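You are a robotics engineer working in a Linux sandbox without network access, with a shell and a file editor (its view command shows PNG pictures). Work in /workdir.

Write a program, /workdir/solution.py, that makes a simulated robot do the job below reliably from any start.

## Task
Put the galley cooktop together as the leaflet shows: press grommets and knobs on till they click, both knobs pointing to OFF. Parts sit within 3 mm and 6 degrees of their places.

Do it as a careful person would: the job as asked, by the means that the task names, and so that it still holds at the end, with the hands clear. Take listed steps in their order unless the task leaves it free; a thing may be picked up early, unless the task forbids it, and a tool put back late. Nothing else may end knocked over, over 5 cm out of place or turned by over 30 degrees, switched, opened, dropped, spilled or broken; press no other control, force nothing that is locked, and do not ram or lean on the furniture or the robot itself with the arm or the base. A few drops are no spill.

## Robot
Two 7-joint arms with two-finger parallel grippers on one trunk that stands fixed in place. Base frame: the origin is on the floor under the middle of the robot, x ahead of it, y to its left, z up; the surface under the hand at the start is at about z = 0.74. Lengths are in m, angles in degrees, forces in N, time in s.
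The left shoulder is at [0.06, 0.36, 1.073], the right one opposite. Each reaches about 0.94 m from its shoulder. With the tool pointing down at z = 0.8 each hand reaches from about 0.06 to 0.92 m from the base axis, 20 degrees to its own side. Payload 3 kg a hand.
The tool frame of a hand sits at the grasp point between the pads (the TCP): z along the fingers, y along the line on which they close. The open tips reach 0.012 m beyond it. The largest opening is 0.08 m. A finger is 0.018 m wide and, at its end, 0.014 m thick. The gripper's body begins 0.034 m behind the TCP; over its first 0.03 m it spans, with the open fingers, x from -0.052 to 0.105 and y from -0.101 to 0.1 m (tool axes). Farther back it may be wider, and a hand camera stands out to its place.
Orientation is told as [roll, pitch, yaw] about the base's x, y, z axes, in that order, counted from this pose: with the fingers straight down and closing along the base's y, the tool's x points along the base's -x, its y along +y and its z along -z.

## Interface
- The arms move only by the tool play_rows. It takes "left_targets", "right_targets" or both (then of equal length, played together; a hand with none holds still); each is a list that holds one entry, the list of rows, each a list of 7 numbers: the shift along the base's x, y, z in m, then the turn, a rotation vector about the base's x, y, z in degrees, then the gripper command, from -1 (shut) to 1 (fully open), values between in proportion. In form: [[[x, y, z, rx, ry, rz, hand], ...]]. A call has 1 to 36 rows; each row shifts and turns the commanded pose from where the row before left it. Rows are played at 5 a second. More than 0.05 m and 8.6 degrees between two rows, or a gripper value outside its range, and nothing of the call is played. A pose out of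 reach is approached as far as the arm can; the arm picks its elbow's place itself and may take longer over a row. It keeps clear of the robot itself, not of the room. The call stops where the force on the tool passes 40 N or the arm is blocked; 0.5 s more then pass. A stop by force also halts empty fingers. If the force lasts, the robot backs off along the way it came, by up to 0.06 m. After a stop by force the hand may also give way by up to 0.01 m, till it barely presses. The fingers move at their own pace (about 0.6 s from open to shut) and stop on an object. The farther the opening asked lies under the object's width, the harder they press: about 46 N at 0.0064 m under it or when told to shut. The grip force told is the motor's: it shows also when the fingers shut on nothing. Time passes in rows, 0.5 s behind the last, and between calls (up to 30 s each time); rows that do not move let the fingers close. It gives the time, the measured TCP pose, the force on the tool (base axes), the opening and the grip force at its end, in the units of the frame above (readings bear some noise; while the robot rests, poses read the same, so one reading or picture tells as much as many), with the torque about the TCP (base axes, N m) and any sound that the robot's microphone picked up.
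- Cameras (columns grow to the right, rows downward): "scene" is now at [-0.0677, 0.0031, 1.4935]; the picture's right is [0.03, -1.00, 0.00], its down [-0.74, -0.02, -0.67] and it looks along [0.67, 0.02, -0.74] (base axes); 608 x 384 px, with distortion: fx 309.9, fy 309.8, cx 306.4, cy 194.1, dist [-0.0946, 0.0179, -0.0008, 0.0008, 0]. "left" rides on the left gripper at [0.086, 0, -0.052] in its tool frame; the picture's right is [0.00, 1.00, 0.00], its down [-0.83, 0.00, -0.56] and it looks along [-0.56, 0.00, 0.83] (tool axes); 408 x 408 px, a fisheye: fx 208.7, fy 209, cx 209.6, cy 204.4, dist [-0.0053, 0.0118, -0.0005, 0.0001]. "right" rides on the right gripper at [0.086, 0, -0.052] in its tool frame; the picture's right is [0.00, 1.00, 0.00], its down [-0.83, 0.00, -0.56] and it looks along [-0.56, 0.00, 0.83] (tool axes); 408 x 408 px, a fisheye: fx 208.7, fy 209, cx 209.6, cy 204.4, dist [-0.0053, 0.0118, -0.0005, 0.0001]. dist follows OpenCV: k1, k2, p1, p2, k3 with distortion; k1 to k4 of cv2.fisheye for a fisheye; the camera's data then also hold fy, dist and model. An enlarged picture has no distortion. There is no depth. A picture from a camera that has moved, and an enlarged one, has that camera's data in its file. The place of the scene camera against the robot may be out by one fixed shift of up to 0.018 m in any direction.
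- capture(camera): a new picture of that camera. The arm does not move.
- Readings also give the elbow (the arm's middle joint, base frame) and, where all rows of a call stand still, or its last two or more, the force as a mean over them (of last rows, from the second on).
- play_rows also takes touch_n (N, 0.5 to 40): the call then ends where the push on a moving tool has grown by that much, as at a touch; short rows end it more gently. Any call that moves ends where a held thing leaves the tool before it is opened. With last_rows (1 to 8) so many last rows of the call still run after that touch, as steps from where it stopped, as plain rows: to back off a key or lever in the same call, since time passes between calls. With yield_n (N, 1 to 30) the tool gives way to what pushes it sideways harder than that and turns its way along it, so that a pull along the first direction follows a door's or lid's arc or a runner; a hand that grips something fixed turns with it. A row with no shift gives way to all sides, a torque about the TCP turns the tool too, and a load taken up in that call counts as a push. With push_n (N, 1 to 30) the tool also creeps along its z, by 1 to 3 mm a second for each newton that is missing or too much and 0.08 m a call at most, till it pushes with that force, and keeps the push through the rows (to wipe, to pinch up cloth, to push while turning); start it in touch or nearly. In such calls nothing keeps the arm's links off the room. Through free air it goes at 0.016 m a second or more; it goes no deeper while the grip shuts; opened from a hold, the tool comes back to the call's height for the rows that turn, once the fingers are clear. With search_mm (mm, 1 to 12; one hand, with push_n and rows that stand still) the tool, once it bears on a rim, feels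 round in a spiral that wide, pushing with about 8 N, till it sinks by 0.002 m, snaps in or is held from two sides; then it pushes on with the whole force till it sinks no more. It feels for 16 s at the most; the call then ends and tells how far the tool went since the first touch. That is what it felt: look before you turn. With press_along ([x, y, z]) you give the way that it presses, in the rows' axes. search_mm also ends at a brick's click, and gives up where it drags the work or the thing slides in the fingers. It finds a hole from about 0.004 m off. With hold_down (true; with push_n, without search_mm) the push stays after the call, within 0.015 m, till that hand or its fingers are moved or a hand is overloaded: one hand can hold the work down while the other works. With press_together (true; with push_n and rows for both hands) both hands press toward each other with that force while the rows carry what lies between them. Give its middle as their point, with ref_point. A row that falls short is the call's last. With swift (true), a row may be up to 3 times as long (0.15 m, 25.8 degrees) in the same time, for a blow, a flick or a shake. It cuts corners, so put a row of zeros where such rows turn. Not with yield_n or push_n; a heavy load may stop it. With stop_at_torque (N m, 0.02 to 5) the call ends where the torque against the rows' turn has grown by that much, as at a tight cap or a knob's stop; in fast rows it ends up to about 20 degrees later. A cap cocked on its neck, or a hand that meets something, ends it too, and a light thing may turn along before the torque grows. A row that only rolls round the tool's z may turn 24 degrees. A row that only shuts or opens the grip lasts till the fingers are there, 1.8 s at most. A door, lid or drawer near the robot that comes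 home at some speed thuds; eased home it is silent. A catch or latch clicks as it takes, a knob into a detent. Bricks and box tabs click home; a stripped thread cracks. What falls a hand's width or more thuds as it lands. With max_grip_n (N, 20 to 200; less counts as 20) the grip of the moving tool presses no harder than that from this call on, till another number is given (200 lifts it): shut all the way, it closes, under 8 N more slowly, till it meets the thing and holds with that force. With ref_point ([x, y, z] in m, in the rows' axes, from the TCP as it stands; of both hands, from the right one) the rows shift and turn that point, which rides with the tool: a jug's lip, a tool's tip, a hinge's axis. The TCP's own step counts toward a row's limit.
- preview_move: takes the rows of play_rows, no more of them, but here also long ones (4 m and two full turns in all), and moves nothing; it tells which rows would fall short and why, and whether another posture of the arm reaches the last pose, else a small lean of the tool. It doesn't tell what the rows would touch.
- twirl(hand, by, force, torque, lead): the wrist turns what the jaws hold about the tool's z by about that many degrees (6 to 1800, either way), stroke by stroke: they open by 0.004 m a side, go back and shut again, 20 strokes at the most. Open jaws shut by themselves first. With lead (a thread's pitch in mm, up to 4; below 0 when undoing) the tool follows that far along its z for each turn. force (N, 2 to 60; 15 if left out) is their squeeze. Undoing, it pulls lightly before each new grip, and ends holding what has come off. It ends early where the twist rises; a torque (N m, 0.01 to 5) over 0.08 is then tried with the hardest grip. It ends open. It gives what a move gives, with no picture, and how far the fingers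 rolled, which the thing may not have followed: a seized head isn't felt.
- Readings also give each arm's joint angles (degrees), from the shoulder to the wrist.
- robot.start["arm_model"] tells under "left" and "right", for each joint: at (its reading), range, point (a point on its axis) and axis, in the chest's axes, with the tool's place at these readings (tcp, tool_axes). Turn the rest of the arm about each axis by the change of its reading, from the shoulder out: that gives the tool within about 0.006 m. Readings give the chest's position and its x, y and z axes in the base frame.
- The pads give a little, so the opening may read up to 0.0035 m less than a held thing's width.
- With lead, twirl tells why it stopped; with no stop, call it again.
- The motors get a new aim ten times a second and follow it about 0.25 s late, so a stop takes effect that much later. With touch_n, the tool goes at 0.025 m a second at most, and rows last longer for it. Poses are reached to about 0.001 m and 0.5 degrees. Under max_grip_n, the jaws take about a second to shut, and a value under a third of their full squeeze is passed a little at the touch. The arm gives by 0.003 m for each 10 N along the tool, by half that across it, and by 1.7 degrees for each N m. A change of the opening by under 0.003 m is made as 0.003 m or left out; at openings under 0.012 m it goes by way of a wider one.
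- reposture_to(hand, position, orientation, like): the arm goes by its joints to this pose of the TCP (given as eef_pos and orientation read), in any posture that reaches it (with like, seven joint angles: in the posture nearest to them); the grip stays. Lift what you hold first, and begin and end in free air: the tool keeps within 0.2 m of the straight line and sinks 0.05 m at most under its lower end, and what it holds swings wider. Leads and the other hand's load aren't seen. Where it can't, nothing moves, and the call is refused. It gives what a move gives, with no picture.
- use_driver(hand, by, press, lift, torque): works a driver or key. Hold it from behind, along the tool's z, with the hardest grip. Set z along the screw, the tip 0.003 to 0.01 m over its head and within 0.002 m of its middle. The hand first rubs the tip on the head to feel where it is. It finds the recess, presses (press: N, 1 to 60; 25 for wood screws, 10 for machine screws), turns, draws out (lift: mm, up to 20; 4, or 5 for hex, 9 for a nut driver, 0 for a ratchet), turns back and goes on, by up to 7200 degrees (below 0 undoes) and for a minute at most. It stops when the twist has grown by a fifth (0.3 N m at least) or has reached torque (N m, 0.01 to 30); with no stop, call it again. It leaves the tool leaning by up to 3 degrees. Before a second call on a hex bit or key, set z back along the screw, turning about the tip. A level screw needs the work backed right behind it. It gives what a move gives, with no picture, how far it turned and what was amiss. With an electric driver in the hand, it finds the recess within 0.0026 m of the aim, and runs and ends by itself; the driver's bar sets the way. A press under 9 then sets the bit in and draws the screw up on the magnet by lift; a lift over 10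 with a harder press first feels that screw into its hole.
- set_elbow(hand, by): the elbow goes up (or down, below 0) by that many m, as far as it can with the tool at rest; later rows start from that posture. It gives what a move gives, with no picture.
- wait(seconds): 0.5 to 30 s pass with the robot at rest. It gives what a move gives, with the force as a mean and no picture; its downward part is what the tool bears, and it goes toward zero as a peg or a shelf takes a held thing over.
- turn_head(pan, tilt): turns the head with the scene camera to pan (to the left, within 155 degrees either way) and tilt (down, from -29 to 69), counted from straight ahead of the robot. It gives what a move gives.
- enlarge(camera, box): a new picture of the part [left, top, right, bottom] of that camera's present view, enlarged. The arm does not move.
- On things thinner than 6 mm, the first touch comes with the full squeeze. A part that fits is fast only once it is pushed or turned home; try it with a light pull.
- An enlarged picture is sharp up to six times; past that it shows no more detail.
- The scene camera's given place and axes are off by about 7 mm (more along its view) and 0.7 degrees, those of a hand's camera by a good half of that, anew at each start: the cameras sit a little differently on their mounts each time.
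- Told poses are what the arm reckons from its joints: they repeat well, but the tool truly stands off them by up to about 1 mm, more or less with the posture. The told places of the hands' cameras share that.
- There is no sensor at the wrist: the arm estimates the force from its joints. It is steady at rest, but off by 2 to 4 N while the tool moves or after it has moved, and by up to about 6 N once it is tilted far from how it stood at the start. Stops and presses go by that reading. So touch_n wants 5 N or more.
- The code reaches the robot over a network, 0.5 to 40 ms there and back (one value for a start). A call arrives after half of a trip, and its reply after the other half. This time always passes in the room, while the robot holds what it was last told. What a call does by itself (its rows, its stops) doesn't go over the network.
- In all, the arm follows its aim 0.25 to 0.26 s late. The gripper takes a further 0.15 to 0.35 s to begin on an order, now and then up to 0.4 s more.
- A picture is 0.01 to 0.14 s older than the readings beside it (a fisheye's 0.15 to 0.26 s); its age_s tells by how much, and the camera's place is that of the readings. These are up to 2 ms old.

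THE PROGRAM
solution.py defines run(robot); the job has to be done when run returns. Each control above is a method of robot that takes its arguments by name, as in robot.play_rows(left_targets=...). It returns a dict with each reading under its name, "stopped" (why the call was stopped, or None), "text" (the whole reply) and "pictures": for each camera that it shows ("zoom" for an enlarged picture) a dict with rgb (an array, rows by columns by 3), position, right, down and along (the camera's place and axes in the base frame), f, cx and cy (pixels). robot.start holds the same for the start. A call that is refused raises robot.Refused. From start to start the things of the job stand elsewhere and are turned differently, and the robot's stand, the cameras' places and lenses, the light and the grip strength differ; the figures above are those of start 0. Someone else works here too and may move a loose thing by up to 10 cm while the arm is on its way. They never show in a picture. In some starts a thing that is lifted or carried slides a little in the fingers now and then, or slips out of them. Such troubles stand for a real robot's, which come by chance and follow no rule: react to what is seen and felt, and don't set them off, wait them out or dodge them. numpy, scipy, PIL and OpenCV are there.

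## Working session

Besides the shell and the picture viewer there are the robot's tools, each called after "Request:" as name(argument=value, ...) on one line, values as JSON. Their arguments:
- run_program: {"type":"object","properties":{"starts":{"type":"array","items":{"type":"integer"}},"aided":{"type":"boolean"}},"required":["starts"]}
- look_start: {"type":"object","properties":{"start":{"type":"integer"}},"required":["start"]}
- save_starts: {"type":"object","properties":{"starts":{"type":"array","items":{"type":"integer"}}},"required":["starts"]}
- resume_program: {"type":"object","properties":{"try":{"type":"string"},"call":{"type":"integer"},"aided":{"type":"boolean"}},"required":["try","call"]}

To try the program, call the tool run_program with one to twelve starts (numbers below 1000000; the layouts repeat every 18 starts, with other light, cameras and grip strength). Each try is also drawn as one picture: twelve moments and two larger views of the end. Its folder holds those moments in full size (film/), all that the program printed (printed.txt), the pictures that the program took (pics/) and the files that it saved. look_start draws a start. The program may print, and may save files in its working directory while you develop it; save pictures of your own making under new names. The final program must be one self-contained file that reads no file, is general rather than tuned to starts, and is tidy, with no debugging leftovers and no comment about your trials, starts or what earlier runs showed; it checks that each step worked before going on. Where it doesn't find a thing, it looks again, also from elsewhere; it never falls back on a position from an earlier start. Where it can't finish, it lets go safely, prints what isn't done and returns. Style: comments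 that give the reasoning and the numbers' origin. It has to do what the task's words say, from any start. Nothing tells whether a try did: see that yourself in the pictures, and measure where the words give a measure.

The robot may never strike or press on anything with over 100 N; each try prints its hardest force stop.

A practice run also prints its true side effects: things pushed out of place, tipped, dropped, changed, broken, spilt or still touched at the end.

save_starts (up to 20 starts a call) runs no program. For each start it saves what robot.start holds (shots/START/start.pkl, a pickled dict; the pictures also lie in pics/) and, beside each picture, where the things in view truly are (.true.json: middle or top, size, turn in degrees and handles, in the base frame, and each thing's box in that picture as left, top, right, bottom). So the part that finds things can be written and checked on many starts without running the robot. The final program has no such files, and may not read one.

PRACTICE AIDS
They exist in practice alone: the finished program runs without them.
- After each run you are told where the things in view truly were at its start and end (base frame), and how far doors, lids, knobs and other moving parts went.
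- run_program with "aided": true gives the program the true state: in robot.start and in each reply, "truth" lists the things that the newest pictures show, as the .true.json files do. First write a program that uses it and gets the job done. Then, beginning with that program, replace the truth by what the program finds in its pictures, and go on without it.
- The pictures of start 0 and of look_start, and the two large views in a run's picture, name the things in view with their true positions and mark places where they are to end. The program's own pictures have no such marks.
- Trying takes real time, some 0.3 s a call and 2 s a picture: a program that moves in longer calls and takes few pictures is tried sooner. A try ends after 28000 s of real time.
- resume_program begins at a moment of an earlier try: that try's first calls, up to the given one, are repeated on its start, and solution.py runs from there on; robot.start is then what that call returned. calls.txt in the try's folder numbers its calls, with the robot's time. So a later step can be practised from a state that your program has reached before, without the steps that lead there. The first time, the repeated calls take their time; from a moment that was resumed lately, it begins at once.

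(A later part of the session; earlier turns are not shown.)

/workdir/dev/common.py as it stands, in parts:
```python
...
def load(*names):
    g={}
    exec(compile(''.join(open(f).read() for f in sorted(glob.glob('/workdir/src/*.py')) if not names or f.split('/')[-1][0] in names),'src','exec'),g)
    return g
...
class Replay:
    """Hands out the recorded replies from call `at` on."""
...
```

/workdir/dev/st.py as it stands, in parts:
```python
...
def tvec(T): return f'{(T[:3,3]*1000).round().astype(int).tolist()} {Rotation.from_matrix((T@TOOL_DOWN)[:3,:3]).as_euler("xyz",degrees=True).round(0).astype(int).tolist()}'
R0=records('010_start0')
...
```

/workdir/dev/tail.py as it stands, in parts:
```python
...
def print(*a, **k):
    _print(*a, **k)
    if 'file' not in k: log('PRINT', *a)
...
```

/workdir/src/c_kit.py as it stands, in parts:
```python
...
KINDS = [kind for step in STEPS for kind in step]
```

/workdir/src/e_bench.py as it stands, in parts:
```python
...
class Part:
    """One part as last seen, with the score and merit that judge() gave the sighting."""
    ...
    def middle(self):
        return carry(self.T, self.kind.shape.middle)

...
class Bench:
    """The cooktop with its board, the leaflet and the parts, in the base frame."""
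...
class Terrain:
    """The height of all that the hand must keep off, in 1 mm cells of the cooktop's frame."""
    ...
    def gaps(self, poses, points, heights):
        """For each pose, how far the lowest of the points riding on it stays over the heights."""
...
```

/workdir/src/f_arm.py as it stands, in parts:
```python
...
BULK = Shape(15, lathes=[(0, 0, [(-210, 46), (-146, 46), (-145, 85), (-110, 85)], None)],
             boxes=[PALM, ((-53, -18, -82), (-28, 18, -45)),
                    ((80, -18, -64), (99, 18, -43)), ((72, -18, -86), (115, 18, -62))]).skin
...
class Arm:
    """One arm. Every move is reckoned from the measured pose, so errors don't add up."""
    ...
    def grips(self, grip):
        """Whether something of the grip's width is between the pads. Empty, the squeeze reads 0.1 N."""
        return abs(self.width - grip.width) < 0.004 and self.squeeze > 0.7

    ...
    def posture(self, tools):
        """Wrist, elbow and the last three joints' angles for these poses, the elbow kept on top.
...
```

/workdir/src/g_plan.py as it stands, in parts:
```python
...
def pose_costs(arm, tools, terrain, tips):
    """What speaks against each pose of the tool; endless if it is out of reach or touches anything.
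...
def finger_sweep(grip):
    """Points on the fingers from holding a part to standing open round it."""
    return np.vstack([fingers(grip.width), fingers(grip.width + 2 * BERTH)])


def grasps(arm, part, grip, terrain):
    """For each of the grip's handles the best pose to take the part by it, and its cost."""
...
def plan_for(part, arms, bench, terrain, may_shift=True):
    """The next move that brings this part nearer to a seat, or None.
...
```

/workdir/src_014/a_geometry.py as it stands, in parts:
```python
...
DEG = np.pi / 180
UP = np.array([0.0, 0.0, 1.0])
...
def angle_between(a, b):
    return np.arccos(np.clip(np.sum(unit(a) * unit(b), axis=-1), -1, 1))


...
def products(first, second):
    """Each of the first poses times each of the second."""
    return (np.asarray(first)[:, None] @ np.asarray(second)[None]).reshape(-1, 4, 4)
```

```bash
cd /workdir; cat src/h_job.py
```

```text
# ---------------------------------------------------------------------------
# Looking round
# ---------------------------------------------------------------------------

PLATE_HEIGHT = 0.74 - TABLE * MM


def block(x0, x1, y0, y1):
    """The corners of a block of the cooktop's frame, from the table up to the parts' tops."""
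    return grid((x0, x1), (y0, y1), (TABLE * MM, 0.01))


class Head:
    """The scene camera. The cooktop is its yardstick, so its own faulty place doesn't matter."""

    def __init__(self, robot, bench):
        self.robot, self.bench = robot, bench
        self.lens = None
        self.cooktop_seen = None            # the cooktop's pose in this camera's frame

    def view(self, points, screens=()):
        """An enlarged picture that holds these points."""
        told = camera_pose(self.lens)
        camera = told if self.cooktop_seen is None else self.bench.cooktop @ inverse(self.cooktop_seen)
        box = box_around(self.lens, carry(inverse(camera), points))
        picture = self.robot.enlarge(camera="scene", box=box)["pictures"]["zoom"]
        return View(picture, inverse(told) @ camera, screens)

    def find_cooktop(self):
        # First straight at the worktop between the shoulders, then round about.
        for pan, tilt in ((4, 53), (4, 42), (24, 50), (-16, 50)):
            self.robot.turn_head(pan=pan, tilt=tilt)
            self.lens = self.robot.capture(camera="scene")["pictures"]["scene"]
            raw = View(self.lens)
            T = pose(raw.point_at(raw.centre, PLATE_HEIGHT))
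            T = search_widely(KIT, T, self.view(carry(T, block(-0.25, 0.45, -0.45, 0.45))), 0.25, 15)
            view = self.view(carry(T, block(-0.15, 0.15, -0.2, 0.2)))
            T = search_widely(KIT, T, view, 0.016, 2.5)
            T = fit_from_afar(KIT, T, view, 0.03, [20, 20, 20, 1, 1, 1], [4, 3, 3, 2, 2, 1.5, 1, 1])
            found, total = borne_out(KIT, T, [view])
            if found > 0.55 * total:
                self.cooktop_seen = inverse(view.camera) @ T
                middle = view.point_at(view.project(T[:3, 3]), PLATE_HEIGHT)
                self.bench.cooktop = pose(middle, (0, 0, np.arctan2(T[1, 0], T[0, 0])))
                return
        raise Trouble("the cooktop isn't to be seen")

    def follow_cooktop(self):
        """The board is loose on the table, so a mishap may have shifted it."""
        bench = self.bench
        view = self.view(carry(bench.cooktop, block(-0.22, 0.22, -0.27, 0.27)), bench.fixtures())
        T = fit(KIT, search_widely(KIT, bench.cooktop, view, 0.1, 10), [view], [5, 5, 0.01, 0.01, 0.01, 2], [3, 2, 2, 1.5])
        now, before = (borne_out(KIT, place, [view])[0] for place in (T, bench.cooktop))
        if now > 1.25 * before:
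            self.cooktop_seen = inverse(view.camera) @ T
            bench.shift(T @ inverse(bench.cooktop))

    def find_leaflet(self):
        """It matters only as something to keep off."""
        cooktop = self.bench.cooktop
        view = self.view(carry(cooktop, grid((0.15, 0.55), (-0.33, 0.33), (TABLE * MM, 0.21))), [(KIT, cooktop)])
        T = search_widely(LEAFLET, cooktop @ pose((0.25, 0, TABLE * MM)), view, 0.12, 15)
        T = fit(LEAFLET, T, [view], [5, 5, 0.1, 0.01, 0.01, 2], [4, 3, 2])
        found, total = borne_out(LEAFLET, T, [view])
        self.bench.leaflet = T if found > 0.45 * total else None

    def find_parts(self):
        """Look for the loose parts anew, in six overlapping pictures of the board and round it."""
        bench = self.bench
        for part in bench.parts:
            part.score = 0                  # an old sighting stands until a sure one replaces it
        terrain, screens = Terrain(bench, []), [(KIT, bench.cooktop), *bench.fixtures()]
        views = [self.view(carry(bench.cooktop, block(*xs, *ys)), screens)
                 for ys in ((-0.56, -0.14), (0.14, 0.56), (-0.21, 0.21)) for xs in ((-0.22, 0.06), (-0.02, 0.28))]
        # A black part that mirrors a lamp looks grey, so the second round takes fainter patches.
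        for least_likeness in (0.5, 0.25):
            for view in views:
                spot_parts(view, bench, terrain, least_likeness)
            if not bench.missing(least_score=SURE / 2):
                break


def calibrate(arm, cooktop):
    """Find how the hand's camera truly sits, and with that the cooktop's true pose.

    The pads, whose place in the tool is known, give the camera's place; the level plate its lean.
    """
    pads, pad_view = pad_edges(arm.width), arm.view(arm.tool[:3, 3], arm.width / 2 + 0.02)
    pad_view.screens = []
    told, plate_view = pad_view.told, arm.wide_view()
    seen = fit_from_afar(pads, arm.tool, pad_view, 0.01, [2, 2, 2, 0.3, 0.3, 0.3], [1, 1, 0.7])
    camera = plate_view.camera = arm.tool @ inverse(seen) @ told
    cooktop = fit(COOKTOP, search_widely(COOKTOP, cooktop, plate_view, 0.04, 2.5), [plate_view],
                  [5, 5, 1, 0.01, 0.01, 1.5], [3, 3, 2, 2])

    def poses(x):
        return camera @ pose(x[:3], x[3:6]), nudged(cooktop, x[6:9], (0, 0, x[9]))

    def seen_as(x):
        camera, cooktop = poses(x)
        return inverse(camera) @ arm.tool, inverse(camera) @ cooktop

    camera, cooktop = poses(settle([(pads, pad_view), (COOKTOP, plate_view)], seen_as,
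                                   [0.003] * 3 + [0.6 * DEG] * 3 + [0.005, 0.005, 0.001, 1.5 * DEG],
                                   np.array([1.5, 1.5, 1.5, 1, 1, 1, 0.7, 0.7]) * MM))
    pad_view.camera = plate_view.camera = camera
    for shape, T, view, least in ((pads, arm.tool, pad_view, 0.72), (COOKTOP, cooktop, plate_view, 0.45)):
        found, total = borne_out(shape, T, [view])
        if found <= least * total:
            raise Trouble(f"the {arm.side} camera doesn't show the pads and the cooktop clearly")
    arm.mount = inverse(told) @ camera
    return cooktop


def look_at(arm, part, bench):
    """Correct a part's pose from close by. False if it isn't where it was thought to be."""
    kind = part.kind
    view = arm.view(part.middle, kind.shape.radius + 0.012, [(KIT, bench.cooktop), *bench.screens(part)])
    floor = carry(part.T, kind.shape.skin)[:, 2].min()
    score, _, T = recognise(kind, view, view.project(part.middle), floor, 0.012, guess=part.T)
    if score < 0:
        return False
    part.T = squared_up(kind, grounded(kind, T, view, Terrain(bench, [])))
    return True


def look_at_load(arm, view):
    """Correct the pose of the part in the hand. False if the hand doesn't hold it."""
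    kind = arm.load.kind
    # Rubber is squeezed to the opening; that reads 0.8 mm under it, as the pads give.
    squeezed = np.diag([1, min((arm.width + 0.0008) / arm.grip.width, 1) if kind.soft else 1, 1, 1])
    # Between the pads it can only slide, swing about the line on which they close, and spin.
    axes, best = arm.tool[:3, :3], (-np.inf, -np.inf, None)
    shifts = grid(span(0.007, 0.0007), [0], span(0.007, 0.0007)) @ axes.T
    for swings in ([0], (-10, 10, -20, 20, -35, 35, -55, 55, -80, 80)):
        for swing in swings:
            T = arm.tool @ pose((0, 0, 0.005), (0, swing * DEG, 0)) @ pose((0, 0, -0.005)) @ arm.hold
            T = sweep(kind.shape, arm.tool @ squeezed @ inverse(arm.tool) @ T, view, shifts, 0.0006)[1]
            T = fit(kind.shape, T, [view], [3, 1, 3, 2, 10, 1], [2.5, 2, 1.5, 1, 1, 0.7, 0.5], axes)
            best = max(best, (*judge(kind, T, view), T), key=lambda result: result[1])
        if best[0] > 0.7:
            break
    if best[0] < 0:
        return False
    hold = inverse(squeezed) @ inverse(arm.tool) @ best[2]
    arm.hold = pose(hold[:3, 3], Rotation.from_matrix(hold[:3, :3]).as_rotvec())
    return True


def drift_at(point, views, bench):
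    """How the cooktop and what is on it stand off their known poses, as seen from this posture.

    The told pose of the tool errs by a millimetre, differently from place to place.
    """
    things = [(COOKTOP, bench.cooktop), *bench.fixtures()]

    def drift(x):
        return pose(point + x[:3], (0, 0, x[3])) @ pose(-point)

    cameras = [inverse(view.camera) for view in views]
    return drift(settle([(shape, view) for shape, _ in things for view in views],
                        lambda x: [camera @ drift(x) @ T for _, T in things for camera in cameras],
                        [0.0012, 0.0012, 0.0005, 0.2 * DEG], np.array([2, 1.5, 1, 0.7]) * MM))


def offset(kind, T, wanted):
    """How far a part stands off a pose: distance (m) and angle, but for turns that don't show."""
    distance = np.linalg.norm(carry(T, kind.shape.middle) - carry(wanted, kind.shape.middle))
    if kind.round:
        return distance, angle_between(T[:3, 2], wanted[:3, 2])
    return distance, min(np.linalg.norm(turn_between(T, wanted @ turn)) for turn in kind.turns)


def is_seated(kind, T, wanted):
    """A part in its seat can't be off by more than its play; the limits allow for the camera's error."""
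    distance, angle = offset(kind, T, wanted)
    return distance < 0.004 and angle < 5 * DEG


# ---------------------------------------------------------------------------
# The job
# ---------------------------------------------------------------------------

PATIENCE = 8                                # mishaps in one of the leaflet's steps before giving up


class Job:
    def __init__(self, robot):
        self.bench = Bench()
        self.head = Head(robot, self.bench)
        self.arms = [Arm(robot, "left"), Arm(robot, "right")]

    # -- getting about

    def terrain(self, without=None):
        if self.bench.cooktop is None:
            return None
        return Terrain(self.bench, [part for part in self.bench.parts if part is not without])

    def park(self, but=None):
        """Only one arm is ever over the work, so the two can't meet."""
        for arm in self.arms:
            if arm is not but and not arm.is_parked():
                arm.play(route(arm, arm.parking, self.terrain(arm.load)))

    def travel(self, arm, goal):
        self.park(but=arm)
        way = [*route(arm, goal, self.terrain(arm.load)), goal]
        if not arm.would_reach(way):
            arm.shunned.append(goal)
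            raise Trouble(f"the {arm.side} arm can't get to its goal")
        stopped = arm.play(way)
        if arm.load is not None and not arm.grips(arm.grip):
            raise Trouble(f"the {arm.load.kind.name} slipped out of the {arm.side} hand")
        # In free air the force reads up to 10 N, and the board begins to slide at 20.
        if stopped or arm.force > 14 or not arm.is_at(goal, 0.004, 2.5):
            arm.shunned.append(goal)
            arm.go(raised(arm.tool, STANDOFF))
            raise Trouble(f"the {arm.side} arm was held up on its way")

    def draw_back(self, arm, width):
        """Open the fingers from this width and take them up and away."""
        arm.open_to(max(width, arm.width) + 2 * BERTH)
        arm.load = None
        arm.go(nudged(arm.tool, approach(arm.tool) * STANDOFF))

    # -- finding

    def prepare(self):
        self.park()
        self.head.find_cooktop()
        self.head.find_leaflet()
        self.head.find_parts()
        # The hands look from opposite sides, so their errors in the cooktop's turn largely cancel.
        left, right = map(self.measure_cooktop, self.arms)
        between = nudged(left, (right - left)[:3, 3] / 2, turn_between(left, right) / 2)
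        self.bench.shift(between @ inverse(self.bench.cooktop))
        self.search_by_hand(KINDS)

    def measure_cooktop(self, arm):
        """Calibrate the arm's camera as it looks across both burners; failing that, from the front."""
        arm.opening = 0.06
        for x, y, z, yaw in ((0, 0.08, 0.07, -90), (-0.03, 0.05, 0.09, -45), (-0.03, 0.08, 0.09, 0)):
            try:
                place = pose((x, arm.sign * y, z), (0, 0, arm.sign * yaw * DEG))
                self.travel(arm, self.bench.cooktop @ place @ TOOL_DOWN)
                return calibrate(arm, self.bench.cooktop)
            except Trouble as trouble:
                print(f"Trying from elsewhere: {trouble}.")
        raise Trouble(f"the {arm.side} camera can't be calibrated")

    def survey(self, kinds):
        self.park()
        self.head.follow_cooktop()
        self.head.find_leaflet()
        self.head.find_parts()
        self.search_by_hand(kinds)

    def search_by_hand(self, kinds):
        """Look from above for parts of these kinds that the head didn't see.

        First where one was last, then where the cooktop and the shoulders hide things, then all over.
        """
        bench = self.bench
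        last = [carry(inverse(bench.cooktop), blank.middle)[:2] for blank in bench.blanks[-1:]]
        for x, y in (*last, (0.18, -0.12), (0.18, 0.12), (-0.1, -0.42), (0.14, -0.42), (0.02, -0.27), (-0.15, -0.1),
                     (-0.15, 0.1), (0.02, -0.56), (0.02, 0), (-0.08, 0.3), (0.14, 0.3), (-0.08, 0.5), (0.14, 0.5)):
            if not set(kinds) & set(bench.missing()):
                return
            view = self.look_down(carry(bench.cooktop, (x, y, TABLE * MM)))
            for least_likeness in (0.5, 0.25) if view else ():
                spot_parts(view, bench, Terrain(bench, []), least_likeness)

    def look_down(self, point):
        """A hand camera's view of what is round the point, or None if no arm gets there."""
        for _ in range(3):
            choice = vantage(self.arms, point, 0.3, self.terrain())
            if choice is None:
                break
            try:
                self.travel(*choice)
                return choice[0].wide_view([(KIT, self.bench.cooktop), *self.bench.fixtures()])
            except Trouble as trouble:
                print(f"Trying from elsewhere: {trouble}.")
        return None

    # -- taking a part

    def plan(self, part, arms):
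        """The best plan for the part whose poses the robot says it can reach, or None."""
        for _ in range(8):
            plan = plan_for(part, arms, self.bench, self.terrain(part))
            if plan is None:
                return None
            arm, way = plan.arm, [plan.arm.tool]
            self.park(but=arm)
            for tool in (plan.grasp, plan.target @ plan.handle):
                above = raised(tool, max(self.bench.cooktop[2, 3] + 0.05 - tool[2, 3], STANDOFF))
                way += [*arm.swing(way[-1], above, 9)[1:], tool, above]
                if not arm.would_reach(way[1:]):
                    arm.shunned.append(tool)
                    break
            else:
                return plan
        return None

    def line_up(self, part, plan):
        """Go to the part, look, and adjust. Returns the plan as it then stands."""
        kind = part.kind
        for _ in range(5):
            arm, grasp = plan.arm, plan.grasp
            arm.opening = plan.grip.width + 2 * BERTH
            self.travel(arm, nudged(grasp, approach(grasp) * STANDOFF))
            if not look_at(arm, part, self.bench):
                arm.shunned.append(grasp)
                self.bench.forget(part)
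                raise Trouble(f"the {kind.name} isn't where it was seen")
            plan = self.plan(part, [arm]) or self.plan(part, self.arms)
            if plan is None:
                raise Trouble(f"there is no way to take the {kind.name}")
            if plan.arm is arm and arm.is_at(nudged(plan.grasp, approach(plan.grasp) * STANDOFF), 0.012, 18):
                return plan
        raise Trouble(f"the {kind.name} looks different each time")

    def take(self, part, plan):
        arm, grip, kind = plan.arm, plan.grip, part.kind
        arm.opening = grip.width + 2 * BERTH
        arm.go(nudged(plan.grasp, approach(plan.grasp) * 0.02))
        if arm.feel(plan.grasp) > 0.003:
            arm.shunned.append(plan.grasp)
            self.draw_back(arm, 0)
            raise Trouble(f"the fingers met something on their way to the {kind.name}")
        # Rubber is squeezed by 2 mm (5 N), so that it stays round enough to go into its hole.
        arm.open_to(grip.width - 0.002 if kind.soft else 0)
        if not arm.grips(grip):
            self.draw_back(arm, grip.width)
            raise Trouble(f"the grip on the {kind.name} isn't right")
        # The pads have drawn it to the middle.
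        missed = carry(inverse(arm.tool), plan.grasp[:3, 3]) * [1, 0, 1]
        arm.load, arm.grip, arm.hold = part, grip, pose(missed) @ inverse(plan.handle)

    # -- setting it down

    def rest(self, arm, target):
        """Set the part in the hand down on a free spot."""
        part, tool = arm.load, target @ inverse(arm.hold)
        self.travel(arm, raised(tool, HOVER))
        arm.feel(raised(tool, -0.001))
        part.T = arm.tool @ arm.hold
        self.draw_back(arm, arm.grip.width)
        look_at(arm, part, self.bench)

    def aim(self, arm, goal, target):
        """Hover over the seat and measure both the part in the hand and the seat.

        Returns the part's pose in the seat, and the tool's pose that brings it there.
        """
        part, kind, bench = arm.load, arm.load.kind, self.bench
        height = HOVER + kind.entry
        for _ in range(4):
            self.travel(arm, raised(target, height) @ inverse(arm.hold))
            middle = carry(raised(target, height / 2), kind.shape.middle)
            close = arm.view(middle, kind.shape.radius + height / 2 + 0.004, bench.screens(part))
            if not look_at_load(arm, close):
                raise Trouble(f"the {kind.name} isn't to be seen in the hand")
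            (target,), (cost,) = placings(arm, arm.grip, [inverse(arm.hold)], goal, self.terrain(part), drop=0.003)
            if not np.isfinite(cost):
                raise Trouble(f"the {kind.name} can't be fitted as it is held")
            if arm.is_at(raised(target, height) @ inverse(arm.hold), 0.005, 5):
                close.screens.append((kind.shape, arm.tool @ arm.hold))
                drift = drift_at(target[:3, 3], [close, arm.wide_view(close.screens[1:])], bench)
                return target, drift @ target @ inverse(arm.hold)
        raise Trouble(f"the {kind.name} keeps shifting in the hand")

    def lower(self, arm, tool, entry):
        """Lower the load into its seat. False if it stays on the rim."""
        arm.go(raised(tool, entry + 0.003))
        arm.feel(raised(tool, -0.002))
        if arm.tool[2, 3] - tool[2, 3] > entry / 2:
            arm.stay(3, push_n=8, search_mm=4, press_along=[0, 0, -1])
        return arm.tool[2, 3] - tool[2, 3] < entry / 2

    def fit(self, arm, goal, target):
        """Bring the part in the hand to its seat, let go, and look how it sits."""
        part, kind, snaps = arm.load, arm.load.kind, arm.snaps
        for _ in range(3):
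            target, tool = self.aim(arm, goal, target)
            if self.lower(arm, tool, kind.entry):
                break
            arm.go(raised(arm.tool, HOVER))
        else:
            arm.shunned.append(tool)
            raise Trouble(f"the {kind.name} doesn't go into its place")
        wanted = part.T = tool @ arm.hold
        self.draw_back(arm, arm.grip.width)
        if not look_at(arm, part, self.bench):
            self.bench.forget(part)
            raise Trouble(f"the {kind.name} isn't where it was set down")
        if not is_seated(kind, part.T, wanted):
            raise Trouble(f"the {kind.name} doesn't sit right")
        part.T, part.seat = target, goal.seat
        part.fast = not kind.clicks or arm.snaps > snaps

    def press(self, part):
        """Press a seated part home with the shut fingertips, till it clicks."""
        kind = part.kind
        # A leaning hand presses with the lower edge of its fingertips, 9 mm off their middle.
        tips = [pitched(lean) @ TOOL_DOWN @ pose((0.008 * np.sign(lean), 0, -TIPS))
                for lean in (0, -12, 12, -24, 24)]
        tools = products(part.T @ pose((0, 0, kind.height)) @ turns_about_z(24), tips)
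        choice = cheapest(self.arms, tools, self.terrain(part), 0, 20 * angle_between(tools[:, :3, 2], -UP))
        if choice is None:
            raise Trouble(f"the {kind.name} can't be reached to press it")
        arm, tool = choice
        snaps, arm.opening = arm.snaps, 0
        self.travel(arm, raised(tool, 0.016))
        arm.feel(raised(tool, -0.003))
        touched = arm.tool
        if abs(touched[2, 3] - tool[2, 3]) < 0.005 and arm.snaps == snaps:
            arm.stay(10, push_n=30, press_along=[0, 0, -1])
            if arm.snaps == snaps:
                # The arm gives 3 mm for each 10 N, so 6 mm more bring it from 30 N to its limit.
                arm.play(arm.line(arm.tool, raised(arm.tool, -0.006), 0.001))
        arm.go(raised(touched, STANDOFF))
        part.fast = arm.snaps > snaps
        if not part.fast:
            part.seat = None
            raise Trouble(f"the {kind.name} didn't click")

    def let_go(self):
        """Leave no part in a hand: rest it on a free spot, or else on what is under it."""
        for arm in self.arms:
            if arm.load is not None and arm.grips(arm.grip):
                target = rest_for_load(arm, self.bench, self.terrain(arm.load))
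                try:
                    if target is not None:
                        self.rest(arm, target)
                except Trouble as trouble:
                    print(f"It can't be rested: {trouble}.")
            if arm.load is not None:
                if arm.grips(arm.grip):
                    arm.feel(raised(arm.tool, -0.15))
                arm.load.T = arm.tool @ arm.hold
                self.bench.forget(arm.load)
                self.draw_back(arm, arm.grip.width)

    # -- the leaflet's steps

    def undone(self, kinds):
        """The names of these kinds' parts that aren't fast in their places, one for each."""
        return [kind.name for kind in kinds
                for _ in range(len(kind.seats) - sum(part.fast for part in self.bench.parts if part.kind is kind))]

    def advance(self, kinds):
        """Do the next thing that these kinds need."""
        parts = [part for part in self.bench.parts if part.kind in kinds and not part.fast]
        for part in parts:
            if part.seat is not None:
                return self.press(part)
        # Parts that must be turned the most suit the fewest seats, so they choose first.
        for part in sorted(parts, key=lambda part: part.T[2, 2]):
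            plan = self.plan(part, self.arms)
            if plan is None:
                continue
            plan = self.line_up(part, plan)
            self.take(part, plan)
            if plan.goal.seat is None:
                return self.rest(plan.arm, plan.target)
            return self.fit(plan.arm, plan.goal, plan.target)
        for arm in self.arms:
            arm.shunned.clear()
        raise Trouble("no part that is needed next can be taken" if parts else "a part is missing")

    def assemble(self):
        for kinds in STEPS:
            troubles = 0
            for arm in self.arms:
                arm.shunned.clear()
            # Up to four moves and a press for each part, and as many again to make good mishaps.
            for _ in range(10 * len(self.undone(kinds))):
                if not self.undone(kinds):
                    break
                try:
                    self.advance(kinds)
                except Trouble as trouble:
                    troubles += 1
                    if troubles > PATIENCE:
                        raise
                    print(f"Looking round again: {trouble}.")
                    self.let_go()
                    self.survey(kinds)
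            if self.undone(kinds):
                raise Trouble("the parts don't get into their places")

    def work(self):
        try:
            self.prepare()
            self.assemble()
        except Trouble as trouble:
            print(f"Giving up: {trouble}.")
            self.let_go()
        self.park()
        undone = self.undone(KINDS)
        print(f"Not fitted: {', '.join(undone)}." if undone else "The cooktop is put together.")


def run(robot):
    Job(robot).work()
```

```bash
cd /workdir/dev; cat tail.py plan.py st.py common.py sub.py survey.py cases.py
```

```text
# ===== development harness =====
import pickle, time, traceback, sys
MODE = @MODE@
class Recorder:
    def __init__(s, robot):
        s.robot, s.start, s.Refused, s.n, s.clock = robot, robot.start, robot.Refused, 0, 0
        s.f = open('rec.pkl', 'wb'); s.dump('start', {}, robot.start)
    def dump(s, name, kw, r):
        r = dict(r)
        if r.get('pictures'):
            r['pictures'] = {k: dict(p, rgb=cv2.imencode('.png', np.asarray(p['rgb']))[1]) for k, p in r['pictures'].items()}
        pickle.dump((name, kw, r), s.f); s.f.flush()
    def __getattr__(s, name):
        def call(**kw):
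            r = getattr(s.robot, name)(**kw); s.n += 1; s.clock = r.get('clock', s.clock); s.dump(name, kw, r)
            if (r.get('stopped') and 'as much as was asked' not in r['stopped']) or r.get('heard') or 'fall short' in r['text']:
                log('   !', name, {k: v for k, v in kw.items() if 'targets' not in k}, str(r.get('stopped')).split(': ',1)[-1].split('; the comm')[0][:110], r.get('heard', ''), r['text'][:250] if name == 'preview_move' else '')
            return r
        return call
LOG = None; ROBOT = None; CPU0 = time.process_time()
def log(*a):
    print(f'[{ROBOT.n} {ROBOT.clock:.0f}s cpu{time.process_time()-CPU0:.0f}]', *a, file=LOG, flush=True)
def vec(T):
    return f'{(T[:3,3]*1000).round(1).tolist()} {(Rotation.from_matrix(T[:3,:3]).as_rotvec()/DEG).round(1).tolist()}'
def tvec(T):
    return f'{(T[:3,3]*1000).round(1).tolist()} rpy{Rotation.from_matrix((T@TOOL_DOWN)[:3,:3]).as_euler("xyz",degrees=True).round(0).tolist()}'
def pstr(p):
    return f'{p.kind.name} mid{(p.middle*1000).round(1).tolist()} tilt{angle_between(p.T[:3,2],UP)/DEG:.0f} merit{p.merit*1000:.0f}'
def wrap(owner, name, before=None, after=None):
    f = owner[name] if isinstance(owner, dict) else getattr(owner, name)
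    def w(*a, **k):
        c = before(*a, **k) if before else None
        r = f(*a, **k)
        if after: after(r, c, *a, **k)
        return r
    owner.__setitem__(name, w) if isinstance(owner, dict) else setattr(owner, name, w)
G = globals(); LAST = {}
def keep(r, c, kind, T, view):
    if r[1] > LAST.get('m', -9): LAST.update(m=r[1], s=r[0])
wrap(G, 'judge', after=keep)
wrap(Head, 'find_cooktop', after=lambda r, c, h: log('cooktop', vec(h.bench.cooktop)))
wrap(Head, 'find_leaflet', after=lambda r, c, h: log('leaflet', None if h.bench.leaflet is None else vec(h.bench.leaflet)))
wrap(Head, 'find_parts', after=lambda r, c, h: log('parts', *['\n      ' + pstr(p) for p in h.bench.parts if p.seat is None], '\n   missing', [k.name for k in h.bench.missing()]))
wrap(Job, 'search_by_hand', before=lambda j: j.bench.missing(), after=lambda r, c, j: c and log('by hand', *['\n      ' + pstr(p) for p in j.bench.parts if p.seat is None], '\n   missing', [k.name for k in j.bench.missing()]))
wrap(G, 'calibrate', after=lambda r, c, arm, T: log('calibrated', arm.side, 'mount', vec(arm.mount), 'cooktop', vec(r)))
wrap(G, 'look_at', before=lambda arm, p, b: (LAST.clear(), p.middle)[1], after=lambda r, c, arm, p, b: log('  look', r, f'score {LAST.get("s",0):.2f}', pstr(p), 'moved', ((p.middle - c) * 1000).round(1).tolist()))
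wrap(G, 'look_at_load', before=lambda arm, v: (LAST.clear(), arm.hold)[1], after=lambda r, c, arm, v: log('  load', r, f'score {LAST.get("s",0):.2f}', 'w', arm.width, 'shift', ((carry(arm.hold, arm.load.kind.shape.middle) - carry(c, arm.load.kind.shape.middle)) * 1000).round(1).tolist(), 'turn', (turn_between(c, arm.hold) / DEG).round(1).tolist()))
wrap(G, 'drift_at', after=lambda r, c, p, v, b: log('  drift', ((carry(r, p) - p) * 1000).round(1).tolist(), round(np.arctan2(r[1, 0], r[0, 0]) / DEG, 2)))
wrap(Job, 'plan', after=lambda r, c, j, p, arms: log(' plan', pstr(p), None if r is None else f'{r.arm.side} cost {r.cost:.1f} seat {r.goal.seat} grasp {tvec(r.grasp)} place {tvec(r.target @ r.handle)}'))
wrap(Job, 'take', after=lambda r, c, j, p, plan: log('  gripped', r.arm.width, r.arm.grip, 'off', ((r.arm.tool - r.grasp)[:3, 3] * 1000).round(1).tolist()))
wrap(Job, 'lower', after=lambda r, c, j, arm, tool, entry: log('  lowered', r, 'off', ((arm.tool - tool)[:3, 3] * 1000).round(1).tolist()))
wrap(G, 'offset', after=lambda r, c, *a: log(f'  offset {r[0]*1000:.1f} mm {r[1]/DEG:.1f} deg'))
wrap(Job, 'press', before=lambda j, p: log(' press', pstr(p)))
def state(j):
    b = j.bench
    return dict(cooktop=b.cooktop, leaflet=b.leaflet, parts=[dict(p.__dict__, kind=KINDS.index(p.kind)) for p in b.parts], seen=j.head.cooktop_seen,
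                lens=dict(j.head.lens, rgb=np.zeros(j.head.lens['rgb'].shape[:2] + (0,))),
                arms=[dict({k: v for k, v in a.__dict__.items() if k != 'robot'}, lens=dict(a.lens, rgb=np.zeros((408, 408, 0)))) for a in j.arms])
def restore(robot, S):
    j = Job.__new__(Job); j.bench = b = Bench(); j.head = Head(robot, b); j.head.lens, j.head.cooktop_seen = S['lens'], S['seen']
    b.cooktop, b.leaflet = S['cooktop'], S['leaflet']; j.arms = []
    for d in S['parts']:
        p = Part(None, None); p.__dict__.update(d, kind=KINDS[d['kind']]); b.parts.append(p)
    for d in S['arms']:
        a = Arm.__new__(Arm); a.__dict__.update(d, robot=robot); j.arms.append(a)
    return j
STATES = {}
def checkpoint(j, *a):
    STATES[ROBOT.n] = pickle.dumps(state(j)); log('== advance')
    if isinstance(ROBOT, Recorder): pickle.dump(STATES, open('states.pkl', 'wb'))
wrap(Job, 'advance', before=checkpoint)
_print = print
def print(*a, **k):
    _print(*a, **k)
    if 'file' not in k: log('PRINT', *a)
def run(robot, recorded=True):
    global LOG, ROBOT
    ROBOT = robot = Recorder(robot) if recorded else robot
    LOG = open('log.txt', 'w') if recorded else sys.stdout
    try:
        if 'state' in MODE:
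            job = restore(robot, pickle.loads(MODE['state'])); job.prepare = lambda: None; ROBOT.n = MODE['call']
        else:
            job = Job(robot)
        if 'gather' in MODE:
            G['spot_parts'] = lambda *a: []
            if MODE['gather'] == 0: Job.search_by_hand = lambda j: None
        if 'steps' in MODE: del STEPS[MODE['steps']:]
        if MODE.get('steps') == 0: wrap(Job, 'assemble', before=checkpoint)
        job.work()
    except Exception:
        print(traceback.format_exc()[-1500:])
    log('end')
from common import *
from multiprocessing import Pool
g=load(); globals().update(g)
np.set_printoptions(suppress=True,precision=1,linewidth=200)
R0=records('010_start0')
def tvec(T): return f'{(T[:3,3]*1000).round().astype(int).tolist()} {Rotation.from_matrix((T@TOOL_DOWN)[:3,:3]).as_euler("xyz",degrees=True).round(0).astype(int).tolist()}'
def one(L):
    S=pickle.load(open(f'bench_{L}.pkl','rb')); b=Bench(); b.cooktop,b.leaflet=S['cooktop'],S['leaflet']; b.parts=[Part(KINDS[k],T) for k,T in S['parts']]
    rb=Replay(R0); arms=[Arm(rb,'left'),Arm(rb,'right')]
    for a in arms: a.tool=pose((0.36,0.72*a.sign,1.1))@TOOL_DOWN
    out=[f'layout {L} cooktop {(b.cooktop[:3,3]*1000).round()}']; t0=time.process_time(); moves=0
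    for kinds in STEPS:
        for _ in range(14):
            parts=sorted([p for p in b.parts if p.kind in kinds and p.seat is None],key=lambda p:p.T[2,2])
            if not parts: break
            for p in parts:
                t=time.process_time(); pl=plan_for(p,arms,b,Terrain(b,[q for q in b.parts if q is not p])); tilt=angle_between(p.T[:3,2],UP)/DEG
                loc=(carry(inverse(b.cooktop),p.middle)*1000).round()
                if pl is None: out.append(f'   NONE {p.kind.name} at {loc} tilt {tilt:.0f} {time.process_time()-t:.1f}s'); continue
                moves+=1
                if VERB or pl.cost>9 or pl.goal.seat is None: out.append(f'   {p.kind.name} at {loc} tilt {tilt:.0f}: {pl.arm.side} cost {pl.cost:.1f} seat {pl.goal.seat} {tvec(pl.grasp)} -> {tvec(pl.target@pl.handle)} {time.process_time()-t:.1f}s')
                p.T,p.seat=pl.target,pl.goal.seat
                if 100<angle_between(p.T[:3,2],UP)/DEG<120: p.T=squared_up(p.kind,p.T); p.T=p.T@pose(p.kind.shape.middle)@pitched(-20)@pose(-p.kind.shape.middle); p.T=raised(p.T,-.003)
                for a in arms: a.tool=a.parking if a is not pl.arm else raised(pl.target@pl.handle,.03)
                break
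            else:
                out.append('   STUCK')
                for p in parts: p.seat=b.open_seats(p.kind)[0]; p.T=b.cooktop@p.kind.seats[p.seat]
                break
    out[0]+=f' moves {moves} cpu {time.process_time()-t0:.0f}'
    return '\n'.join(out)
VERB='v' in sys.argv
for o in Pool(2).imap(one,[int(a) for a in sys.argv[1:] if a!='v'] or range(18)): print(o,flush=True)
from common import *
g=load(); globals().update(g)
np.set_printoptions(suppress=True,precision=1,linewidth=200)
def tvec(T): return f'{(T[:3,3]*1000).round().astype(int).tolist()} {Rotation.from_matrix((T@TOOL_DOWN)[:3,:3]).as_euler("xyz",degrees=True).round(0).astype(int).tolist()}'
R0=records('010_start0')
def bench_at(run,call):
    S=pickle.load(open(f'/workdir/runs/{run}/states.pkl','rb')); S=pickle.loads(S[max(c for c in S if c<=call)])
    b=Bench(); b.cooktop,b.leaflet=S['cooktop'],S['leaflet']
    for d in S['parts']:
        p=Part(KINDS[d['kind']],d['T'],d['score'],d['merit']); p.seat,p.fast=d['seat'],d['fast']; b.parts.append(p)
    rb=Replay(R0); arms=[Arm(rb,'left'),Arm(rb,'right')]
    for a,d in zip(arms,S['arms']): a.tool=a.parking; a.mount=d['mount']
    return b,arms
import pickle,sys,glob,time
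sys.path.insert(0,'/workdir/dev')
from mos import mos
def load(*names):
    g={}
    exec(compile(''.join(open(f).read() for f in sorted(glob.glob('/workdir/src/*.py')) if not names or f.split('/')[-1][0] in names),'src','exec'),g)
    return g
def draw(g,view,items,scale=2,crop=None):
    import cv2,numpy as np
    im=cv2.resize(view.rgb.astype('u1')[...,::-1],None,fx=scale,fy=scale,interpolation=cv2.INTER_CUBIC)
    for shape,T in items:
        _,px,_,_=g['outline'](shape,view,g['inverse'](view.camera)@T)
        for p in px: cv2.circle(im,tuple(int(round(v*16)) for v in (p+0.5)*scale-0.5),12,(0,255,0),-1,cv2.LINE_AA,4)
    return im
import numpy as np, cv2, os
def records(run):
    out=[]
    with open(f'/workdir/runs/{run}/rec.pkl','rb') as f:
        while True:
            try: n,kw,r=pickle.load(f)
            except EOFError: break
            for p in (r.get('pictures') or {}).values(): p['rgb']=cv2.imdecode(p['rgb'],1)
            out.append((n,kw,r))
    return out
class Replay:
    """Hands out the recorded replies from call `at` on."""
    class Refused(Exception): pass
    def __init__(s,recs,at=0): s.recs,s.n,s.start,s.clock=recs,at,recs[0][2],0
    def __getattr__(s,name):
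        def call(**kw):
            s.n+=1; n,k,r=s.recs[s.n]; assert n==name,(s.n,n,name); return r
        return call
def true_things(recs):
    seen={}
    for _,_,r in recs:
        for t in r.get('truth') or []:
            if not any(k[0]==t['name'] and np.linalg.norm(np.subtract(k[1],t['centre']))<.004 for k in seen): seen[(t['name'],tuple(t['centre']))]=t
    N={'rubber grommet':'grommet','knob bezel':'bezel','cooktop knob':'knob'}
    return [dict(t,name=N.get(t['name'],t['name'])) for t in seen.values()]
SURVEYS=sorted((os.path.basename(d) for d in glob.glob('/workdir/runs/01[012]_start*')),key=lambda r:int(r.split('start')[1]))
def sub(f,a,b):
    f='/workdir/'+f; s=open(f).read(); assert s.count(a)==1,(f,s.count(a),a); open(f,'w').write(s.replace(a,b))
from common import *
from multiprocessing import Pool
g=load(); globals().update(g)
np.set_printoptions(suppress=True,precision=1,linewidth=200)
def one(run):
    R=records(run); tr=true_things(R); B=np.array([t for t in tr if t['name']=='cooktop body'][0]['centre'][:2]+[.797])
    rb=Replay(R,2); b=Bench(); h=Head(rb,b); h.find_cooktop(); h.find_leaflet(); b.shift(pose(B)@inverse(b.cooktop))
    seen=[]; ims=[]; sp=g['spot_parts']; ep=g['explain_patch']
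    tried=[]
    def ep2(k,v,px,*a):
        p=ep(k,v,px,*a); tried.append((v,px,p))
        if p: seen.append((p,v))
        return p
    g['explain_patch']=ep2; t0=time.process_time(); h.find_parts(); dt=time.process_time()-t0; g['explain_patch']=ep
    for v in dict.fromkeys(v for v,_,_ in tried):
        im=draw(g,v,[(q.kind.shape,q.T) for q,w in seen if w is v],1); ims.append(im)
        for w,px,p in tried:
            if w is v and p is None: cv2.circle(im,px.astype(int),5,(255,0,255),2)
    out=[f'{run} {dt:.0f}s tried {len(tried)} missing {[k.name for k in b.missing()]}']; sc=[]
    for q,v in seen:
        t=min(tr,key=lambda t:np.linalg.norm(q.middle-t['centre'])+(t['name']!=q.kind.name)*.01); e=(q.middle-t['centre'])*1000; tilt=round(angle_between(q.T[:3,2],UP)/DEG)
        ok=t['name']==q.kind.name and np.linalg.norm(e)<4 and abs(tilt-t['tilt'])<10
        if ok: sc.append((q.kind.name,q.score))
        if not ok or VERB: out.append(f"     {'KEPT' if q in b.parts else 'drop'} {q.kind.name} / {t['name']} at {((np.array(t['centre'])-B)*1000).round()} err {e} tilt {tilt}/{t['tilt']} merit {q.merit*1000:.0f} score {q.score:.2f}")
    mos(ims,f'sv_{run.split("start")[1]}.png',3)
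    return '\n'.join(out),sc,pickle.dumps(dict(cooktop=b.cooktop,leaflet=b.leaflet,parts=[(KINDS.index(p.kind),p.T) for p in b.parts]))
VERB=False
runs=[r for r in SURVEYS if len(sys.argv)<2 or r.split('start')[1] in sys.argv[1:]]
S={}
for run,(o,sc,st) in zip(runs,Pool(2).imap(one,runs)):
    print(o,flush=True); open(f'bench_{int(run.split("start")[1])%18}.pkl','wb').write(st)
    for k,s in sc: S.setdefault(k,[]).append(s)
for k,s in S.items(): print(k,len(s),np.percentile(s,[0,10,50,90,100]).round(2).tolist())
from common import *
g=load(); globals().update(g)
np.set_printoptions(suppress=True,precision=1,linewidth=200)
def all_cases(pat='*'): return [c for f in sorted(glob.glob(f'/workdir/dev/cases/{pat}.pkl')) for c in pickle.load(open(f,'rb'))]
def kind_of(c): return KINDS[c['parts'][c['index']][0]]
class FakeArm:
    def __init__(s,c,bench):
        s.c,s.tool,s.width,s.mount,s.hold,s.side=c,c['tool'],c['width'],c['mount'],c['hold'],c['side']; s.load=bench.parts[c['index']] if c['what']!='look' else None; s.k=0
    def view(s,point=None,radius=None,screens=()):
        p=s.c['pics'][s.k]; s.k+=1; s.last=View(dict(p,rgb=cv2.imdecode(p['rgb'],1)),s.mount,[(hand_screen(s.width),s.tool),*screens]); return s.last
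def setup(c):
    b=Bench(); b.cooktop,b.leaflet=c['cooktop'],c['leaflet']
    for k,T,seat in c['parts']: p=Part(KINDS[k],T); p.seat=seat; b.parts.append(p)
    return FakeArm(c,b),b.parts[c['index']],b
def truth_of(c,T):
    k=kind_of(c); m=carry(T,k.shape.middle); ts=[t for t in c['truth'] if t['name']==k.name]
    return min(ts,key=lambda t:np.linalg.norm(m-t['centre'])) if ts else None
def errors(c,T):
    k=kind_of(c); t=truth_of(c,T)
    if t is None: return None
    e=(carry(T,k.shape.middle)-t['centre'])*1000; tilt=angle_between(T[:3,2],UP)/DEG-t['tilt']
    yaw=np.arctan2(T[1,0],T[0,0])/DEG-90-t['yaw']; per=360/k.symmetry; yaw=0 if k.round else (yaw+per/2)%per-per/2
    return c['tool'][:3,:3].T@e,tilt,yaw
def rerun(c):
    arm,part,b=setup(c)
    if c['what']=='look': ok=look_at(arm,part,b); T=part.T
    else: ok=look_at_load(arm,arm.view(None,None,b.screens(part))); T=arm.tool@arm.hold
    return ok,T,arm.last
if __name__=='__main__':
    C=all_cases()
    for run in dict.fromkeys(c['run'] for c in C):
        for side in ('left','right'):
            out=f'{run} {side[0]}'
            for what in ('look','load'):
                E=[errors(c,c['result'][1] if what=='look' else c['tool']@c['result'][1]) for c in C if c['run']==run and c['side']==side and c['what']==what and c['result'][0] and abs(c['tool'][2,2])>.95]
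                E=np.array([e[0] for e in E if e is not None and np.linalg.norm(e[0])<10])
                if len(E): out+=f'   {what} n={len(E)} mean {E.mean(0)} sd {E.std(0)}'
            print(out)
    for k in KINDS:
        for what in ('look','load'):
            E=[errors(c,c['result'][1] if what=='look' else c['tool']@c['result'][1]) for c in C if kind_of(c) is k and c['what']==what and c['result'][0] and abs(c['tool'][2,2])>.95]
            E=np.array([[*e[0],e[1],e[2]] for e in E if e is not None and np.linalg.norm(e[0])<10]); print(k.name.ljust(20),what,len(E),'mean',E.mean(0),'sd',E.std(0))
```

```bash
cd /workdir/dev; export OMP_NUM_THREADS=1; cat > t17.py <<'EOF'
from st import *
S=pickle.load(open('bench_17.pkl','rb')); b=Bench(); b.cooktop,b.leaflet=S['cooktop'],S['leaflet']; b.parts=[Part(KINDS[k],T) for k,T in S['parts']]
rb=Replay(R0); arms=[Arm(rb,'left'),Arm(rb,'right')]
for a in arms: a.tool=a.parking
for p in b.parts: print(p.kind.name,(p.middle*1000).round(),round(angle_between(p.T[:3,2],UP)/DEG), p.T[:3,2].round(2).tolist())
p=[p for p in b.parts if p.kind.name=='bezel' and p.middle[0]<0.27][0]
ter=Terrain(b,[q for q in b.parts if q is not p and q.kind.name in('bezel','knob')])
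grip=p.kind.grips[0]
tools=products(p.T@p.kind.turns,grip.handles)
ok=(tools[:,2,2]<-np.cos(65*DEG))&(abs(tools[:,2,1])<np.sin(32*DEG))
tools=tools[ok]; print(len(tools))
tips=finger_sweep(grip)
g1=ter.gaps(tools,tips,ter.tight); g2=ter.gaps(tools,BULK,ter.wide)
ok=(g1>0.0004)&(g2>0.003); tools=tools[ok]; print(len(tools))
for arm in arms:
    wrist,_,twist,bend,roll=arm.posture(tools); reach=np.linalg.norm(wrist-arm.shoulder,axis=1)
    room=wrist[:,0]-np.interp(-arm.sign*wrist[:,1],(0,0.2),(0.15,0.27)); tilt=angle_between(-tools[:,:3,2],UP)
    terms=np.maximum([(reach-0.62)/0.085,(0.32-reach)/0.095,(0.04-room)/0.04,(twist/DEG-40)/55,(15-bend/DEG)/43,(abs(roll/DEG+45)-115)/40,(tilt/DEG-35)/30],0)
    o=np.argsort(terms.max(0))[:8]
    for k in o: print(arm.side,tvec(tools[k]),terms[:,k].round(2).tolist(),(wrist[k]*1000).round(), round(reach[k],3))
EOF
python t17.py; cat probe.py
```

```text
pan support [343. 426. 774.] 0 [0.0, 0.0, 1.0]
pan support [533. 403. 773.] 0 [0.0, 0.0, 1.0]
knob [243.  96. 760.] 25 [-0.41, -0.05, 0.91]
bezel [ 356. -354.  752.] 21 [-0.0, -0.36, 0.93]
knob [ 274. -249.  763.] 3 [-0.05, 0.03, 1.0]
small burner crown [ 425. -155.  760.] 0 [0.0, 0.0, 1.0]
bezel [ 249. -352.  751.] 17 [-0.24, -0.18, 0.96]
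grommet [ 365. -202.  758.] 0 [0.0, 0.0, 1.0]
grommet [ 562. -338.  758.] 0 [0.0, 0.0, 1.0]
small burner disc [ 425. -245.  756.] 0 [0.0, 0.0, 1.0]
large burner crown [ 597. -212.  754.] 27 [0.45, -0.0, 0.89]
grommet [ 306. -315.  758.] 0 [0.0, 0.0, 1.0]
large burner disc [585. -75. 756.] 0 [0.0, 0.0, 1.0]
grommet [ 448. -369.  749.] 84 [-0.49, -0.86, 0.11]
7600
635
left [255, -350, 758] [5, 23, 24] [0.6, 0.0, 0.6, 0.0, 0.0, 0.14, 0.0] [ 286. -262.  963.] 0.671
left [249, -353, 762] [5, 33, 25] [0.64, 0.0, 0.14, 0.0, 0.0, 0.0, 0.0] [ 305. -258.  958.] 0.675
left [249, -353, 761] [5, 33, 25] [0.64, 0.0, 0.16, 0.0, 0.0, 0.0, 0.0] [ 304. -258.  957.] 0.675
left [248, -353, 760] [5, 33, 25] [0.64, 0.0, 0.17, 0.0, 0.0, 0.0, 0.0] [ 303. -258.  956.] 0.675
left [252, -352, 760] [5, 33, 25] [0.64, 0.0, 0.08, 0.0, 0.0, 0.0, 0.0] [ 307. -257.  957.] 0.675
left [247, -353, 759] [5, 33, 25] [0.65, 0.0, 0.19, 0.0, 0.0, 0.0, 0.0] [ 302. -259.  955.] 0.675
left [251, -352, 759] [5, 33, 25] [0.65, 0.0, 0.1, 0.0, 0.0, 0.0, 0.0] [ 306. -257.  956.] 0.675
left [254, -351, 759] [5, 33, 25] [0.65, 0.0, 0.03, 0.0, 0.0, 0.0, 0.0] [ 309. -256.  955.] 0.675
right [250, -350, 758] [-5, 13, 50] [0.0, 0.39, 0.0, 0.46, 0.01, 0.0, 0.0] [ 323. -371.  970.] 0.283
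right [248, -352, 761] [-5, 13, 50] [0.0, 0.45, 0.0, 0.48, 0.01, 0.0, 0.0] [ 318. -376.  973.] 0.277
right [248, -352, 761] [5, -13, -130] [0.0, 0.45, 0.0, 0.48, 0.01, 0.19, 0.0] [ 318. -376.  973.] 0.277
right [252, -348, 758] [-5, 13, 50] [0.0, 0.43, 0.0, 0.48, 0.01, 0.0, 0.0] [ 319. -373.  971.] 0.279
right [250, -350, 760] [-5, 13, 50] [0.0, 0.5, 0.0, 0.5, 0.01, 0.0, 0.0] [ 314. -377.  974.] 0.273
right [250, -350, 760] [5, -13, -130] [0.0, 0.5, 0.0, 0.5, 0.01, 0.17, 0.0] [ 314. -377.  974.] 0.273
right [252, -348, 759] [-5, 13, 50] [0.0, 0.54, 0.0, 0.53, 0.02, 0.0, 0.0] [ 309. -378.  975.] 0.268
right [252, -348, 759] [5, -13, -130] [0.0, 0.54, 0.0, 0.53, 0.02, 0.13, 0.0] [ 309. -378.  975.] 0.268
from st import *
import re,collections
rb=Replay(R0); A={s:Arm(rb,s) for s in('left','right')}
D=[d for f in glob.glob('/workdir/runs/015_*/probe.pkl') for d in pickle.load(open(f,'rb'))]
why=[re.search(r'\(row \d+: ([^;)]*)',d[2][0]).group(1) if d[2] else 'ok' for d in D]
if __name__=='__main__':
    print(collections.Counter(why))
    W=np.array([A[s].posture(T[None])[0][0]*[1,A[s].sign,1] for s,T,_ in D]); P=np.array([T[:3,3]*[1,A[s].sign,1] for s,T,_ in D])
    im=np.full((2*450,1500,3),255,'u1')
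    for w,p,y in zip(W,P,why):
        col=(200,200,200) if y=='ok' else (0,0,255) if 'other' in y else (255,0,0) if 'body' in y else (0,160,0)
        for k,q in enumerate((w,p)): cv2.circle(im,(int(750-q[1]*1200),int(450*k+440-q[0]*600)),3,col,-1)
    for k in(0,1):
        for x in(.1,.2,.3,.4): cv2.line(im,(0,int(450*k+440-x*600)),(1500,int(450*k+440-x*600)),(220,220,0))
    for y in(-.36,0,.36): cv2.line(im,(int(750-y*1200),0),(int(750-y*1200),900),(220,220,0))
    cv2.imwrite('m.png',im)
```

```bash
cd /workdir/dev; export OMP_NUM_THREADS=1; python plan.py v 17; cat >> t17.py <<'EOF'
print('----')
for arm in arms:
    t,c=grasps(arm,p,grip,ter); print(arm.side,np.isfinite(c).sum(), c.min())
    cs=pose_costs(arm,tools,ter,tips); print(np.isfinite(cs).sum())
print(plan_for(p,arms,b,ter))
EOF
python t17.py | tail -6
```

```text
layout 17 cooktop [410.  80. 797.] moves 13 cpu 3
   grommet at [  38. -449.  -48.] tilt 84: right cost 17.2 seat 2 [441, -380, 755] [0, -24, 60] -> [504, -61, 812] [0, 60, -15] 0.1s
   grommet at [ -45. -282.  -39.] tilt 0: right cost 1.5 seat 3 [365, -202, 771] [0, 0, 45] -> [384, 56, 811] [0, 0, 75] 0.4s
   grommet at [ 152. -418.  -39.] tilt 0: right cost 0.5 seat 1 [562, -338, 771] [0, 0, 30] -> [384, 220, 811] [0, 0, 75] 0.3s
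   grommet at [-104. -395.  -39.] tilt 0: left cost 5.0 seat 0 [306, -315, 771] [0, 0, -90] -> [499, 105, 811] [0, 0, -45] 0.1s
   large burner crown at [ 187. -292.  -43.] tilt 27: right cost 2.6 seat 0 [603, -212, 766] [0, 27, 0] -> [442, 162, 823] [0, 0, 75] 0.2s
   small burner crown at [  15. -235.  -37.] tilt 0: right cost 0.2 seat 0 [425, -155, 773] [0, 0, 75] -> [442, -2, 823] [0, 0, 60] 0.3s
   small burner disc at [  15. -325.  -41.] tilt 0: right cost 1.7 seat 0 [425, -245, 767] [0, 0, 45] -> [442, -2, 832] [0, 0, 60] 0.3s
   large burner disc at [ 175. -155.  -41.] tilt 0: right cost 2.7 seat 0 [585, -75, 767] [0, 0, 150] -> [442, 162, 832] [0, 0, 75] 0.2s
   pan support at [-67. 346. -23.] tilt 0: left cost 4.8 seat 1 [341, 454, 799] [0, 15, -87] -> [442, 26, 845] [0, 15, -90] 0.0s
   pan support at [123. 323. -24.] tilt 0: left cost 0.2 seat 0 [518, 427, 799] [0, 0, -58] -> [442, 191, 846] [0, 0, -90] 0.0s
   bezel at [ -54. -434.  -45.] tilt 21: right cost 6.9 seat 0 [356, -357, 760] [0, 21, -90] -> [324, 140, 810] [0, 0, 75] 0.1s
   NONE bezel at [-161. -432.  -46.] tilt 17 1.0s
   STUCK
   knob at [-167.   16.  -37.] tilt 25: right cost 1.9 seat 1 [240, 96, 776] [1, -5, 6] -> [328, 20, 835] [0, 20, 0] 0.0s
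   knob at [-136. -329.  -34.] tilt 3: left cost 4.5 seat 0 [276, -251, 779] [0, 17, -26] -> [328, 140, 835] [0, 20, 0] 0.0s
----
left 23 5.5444485414907465
27
right 32 3.1982465334815435
48
None
```

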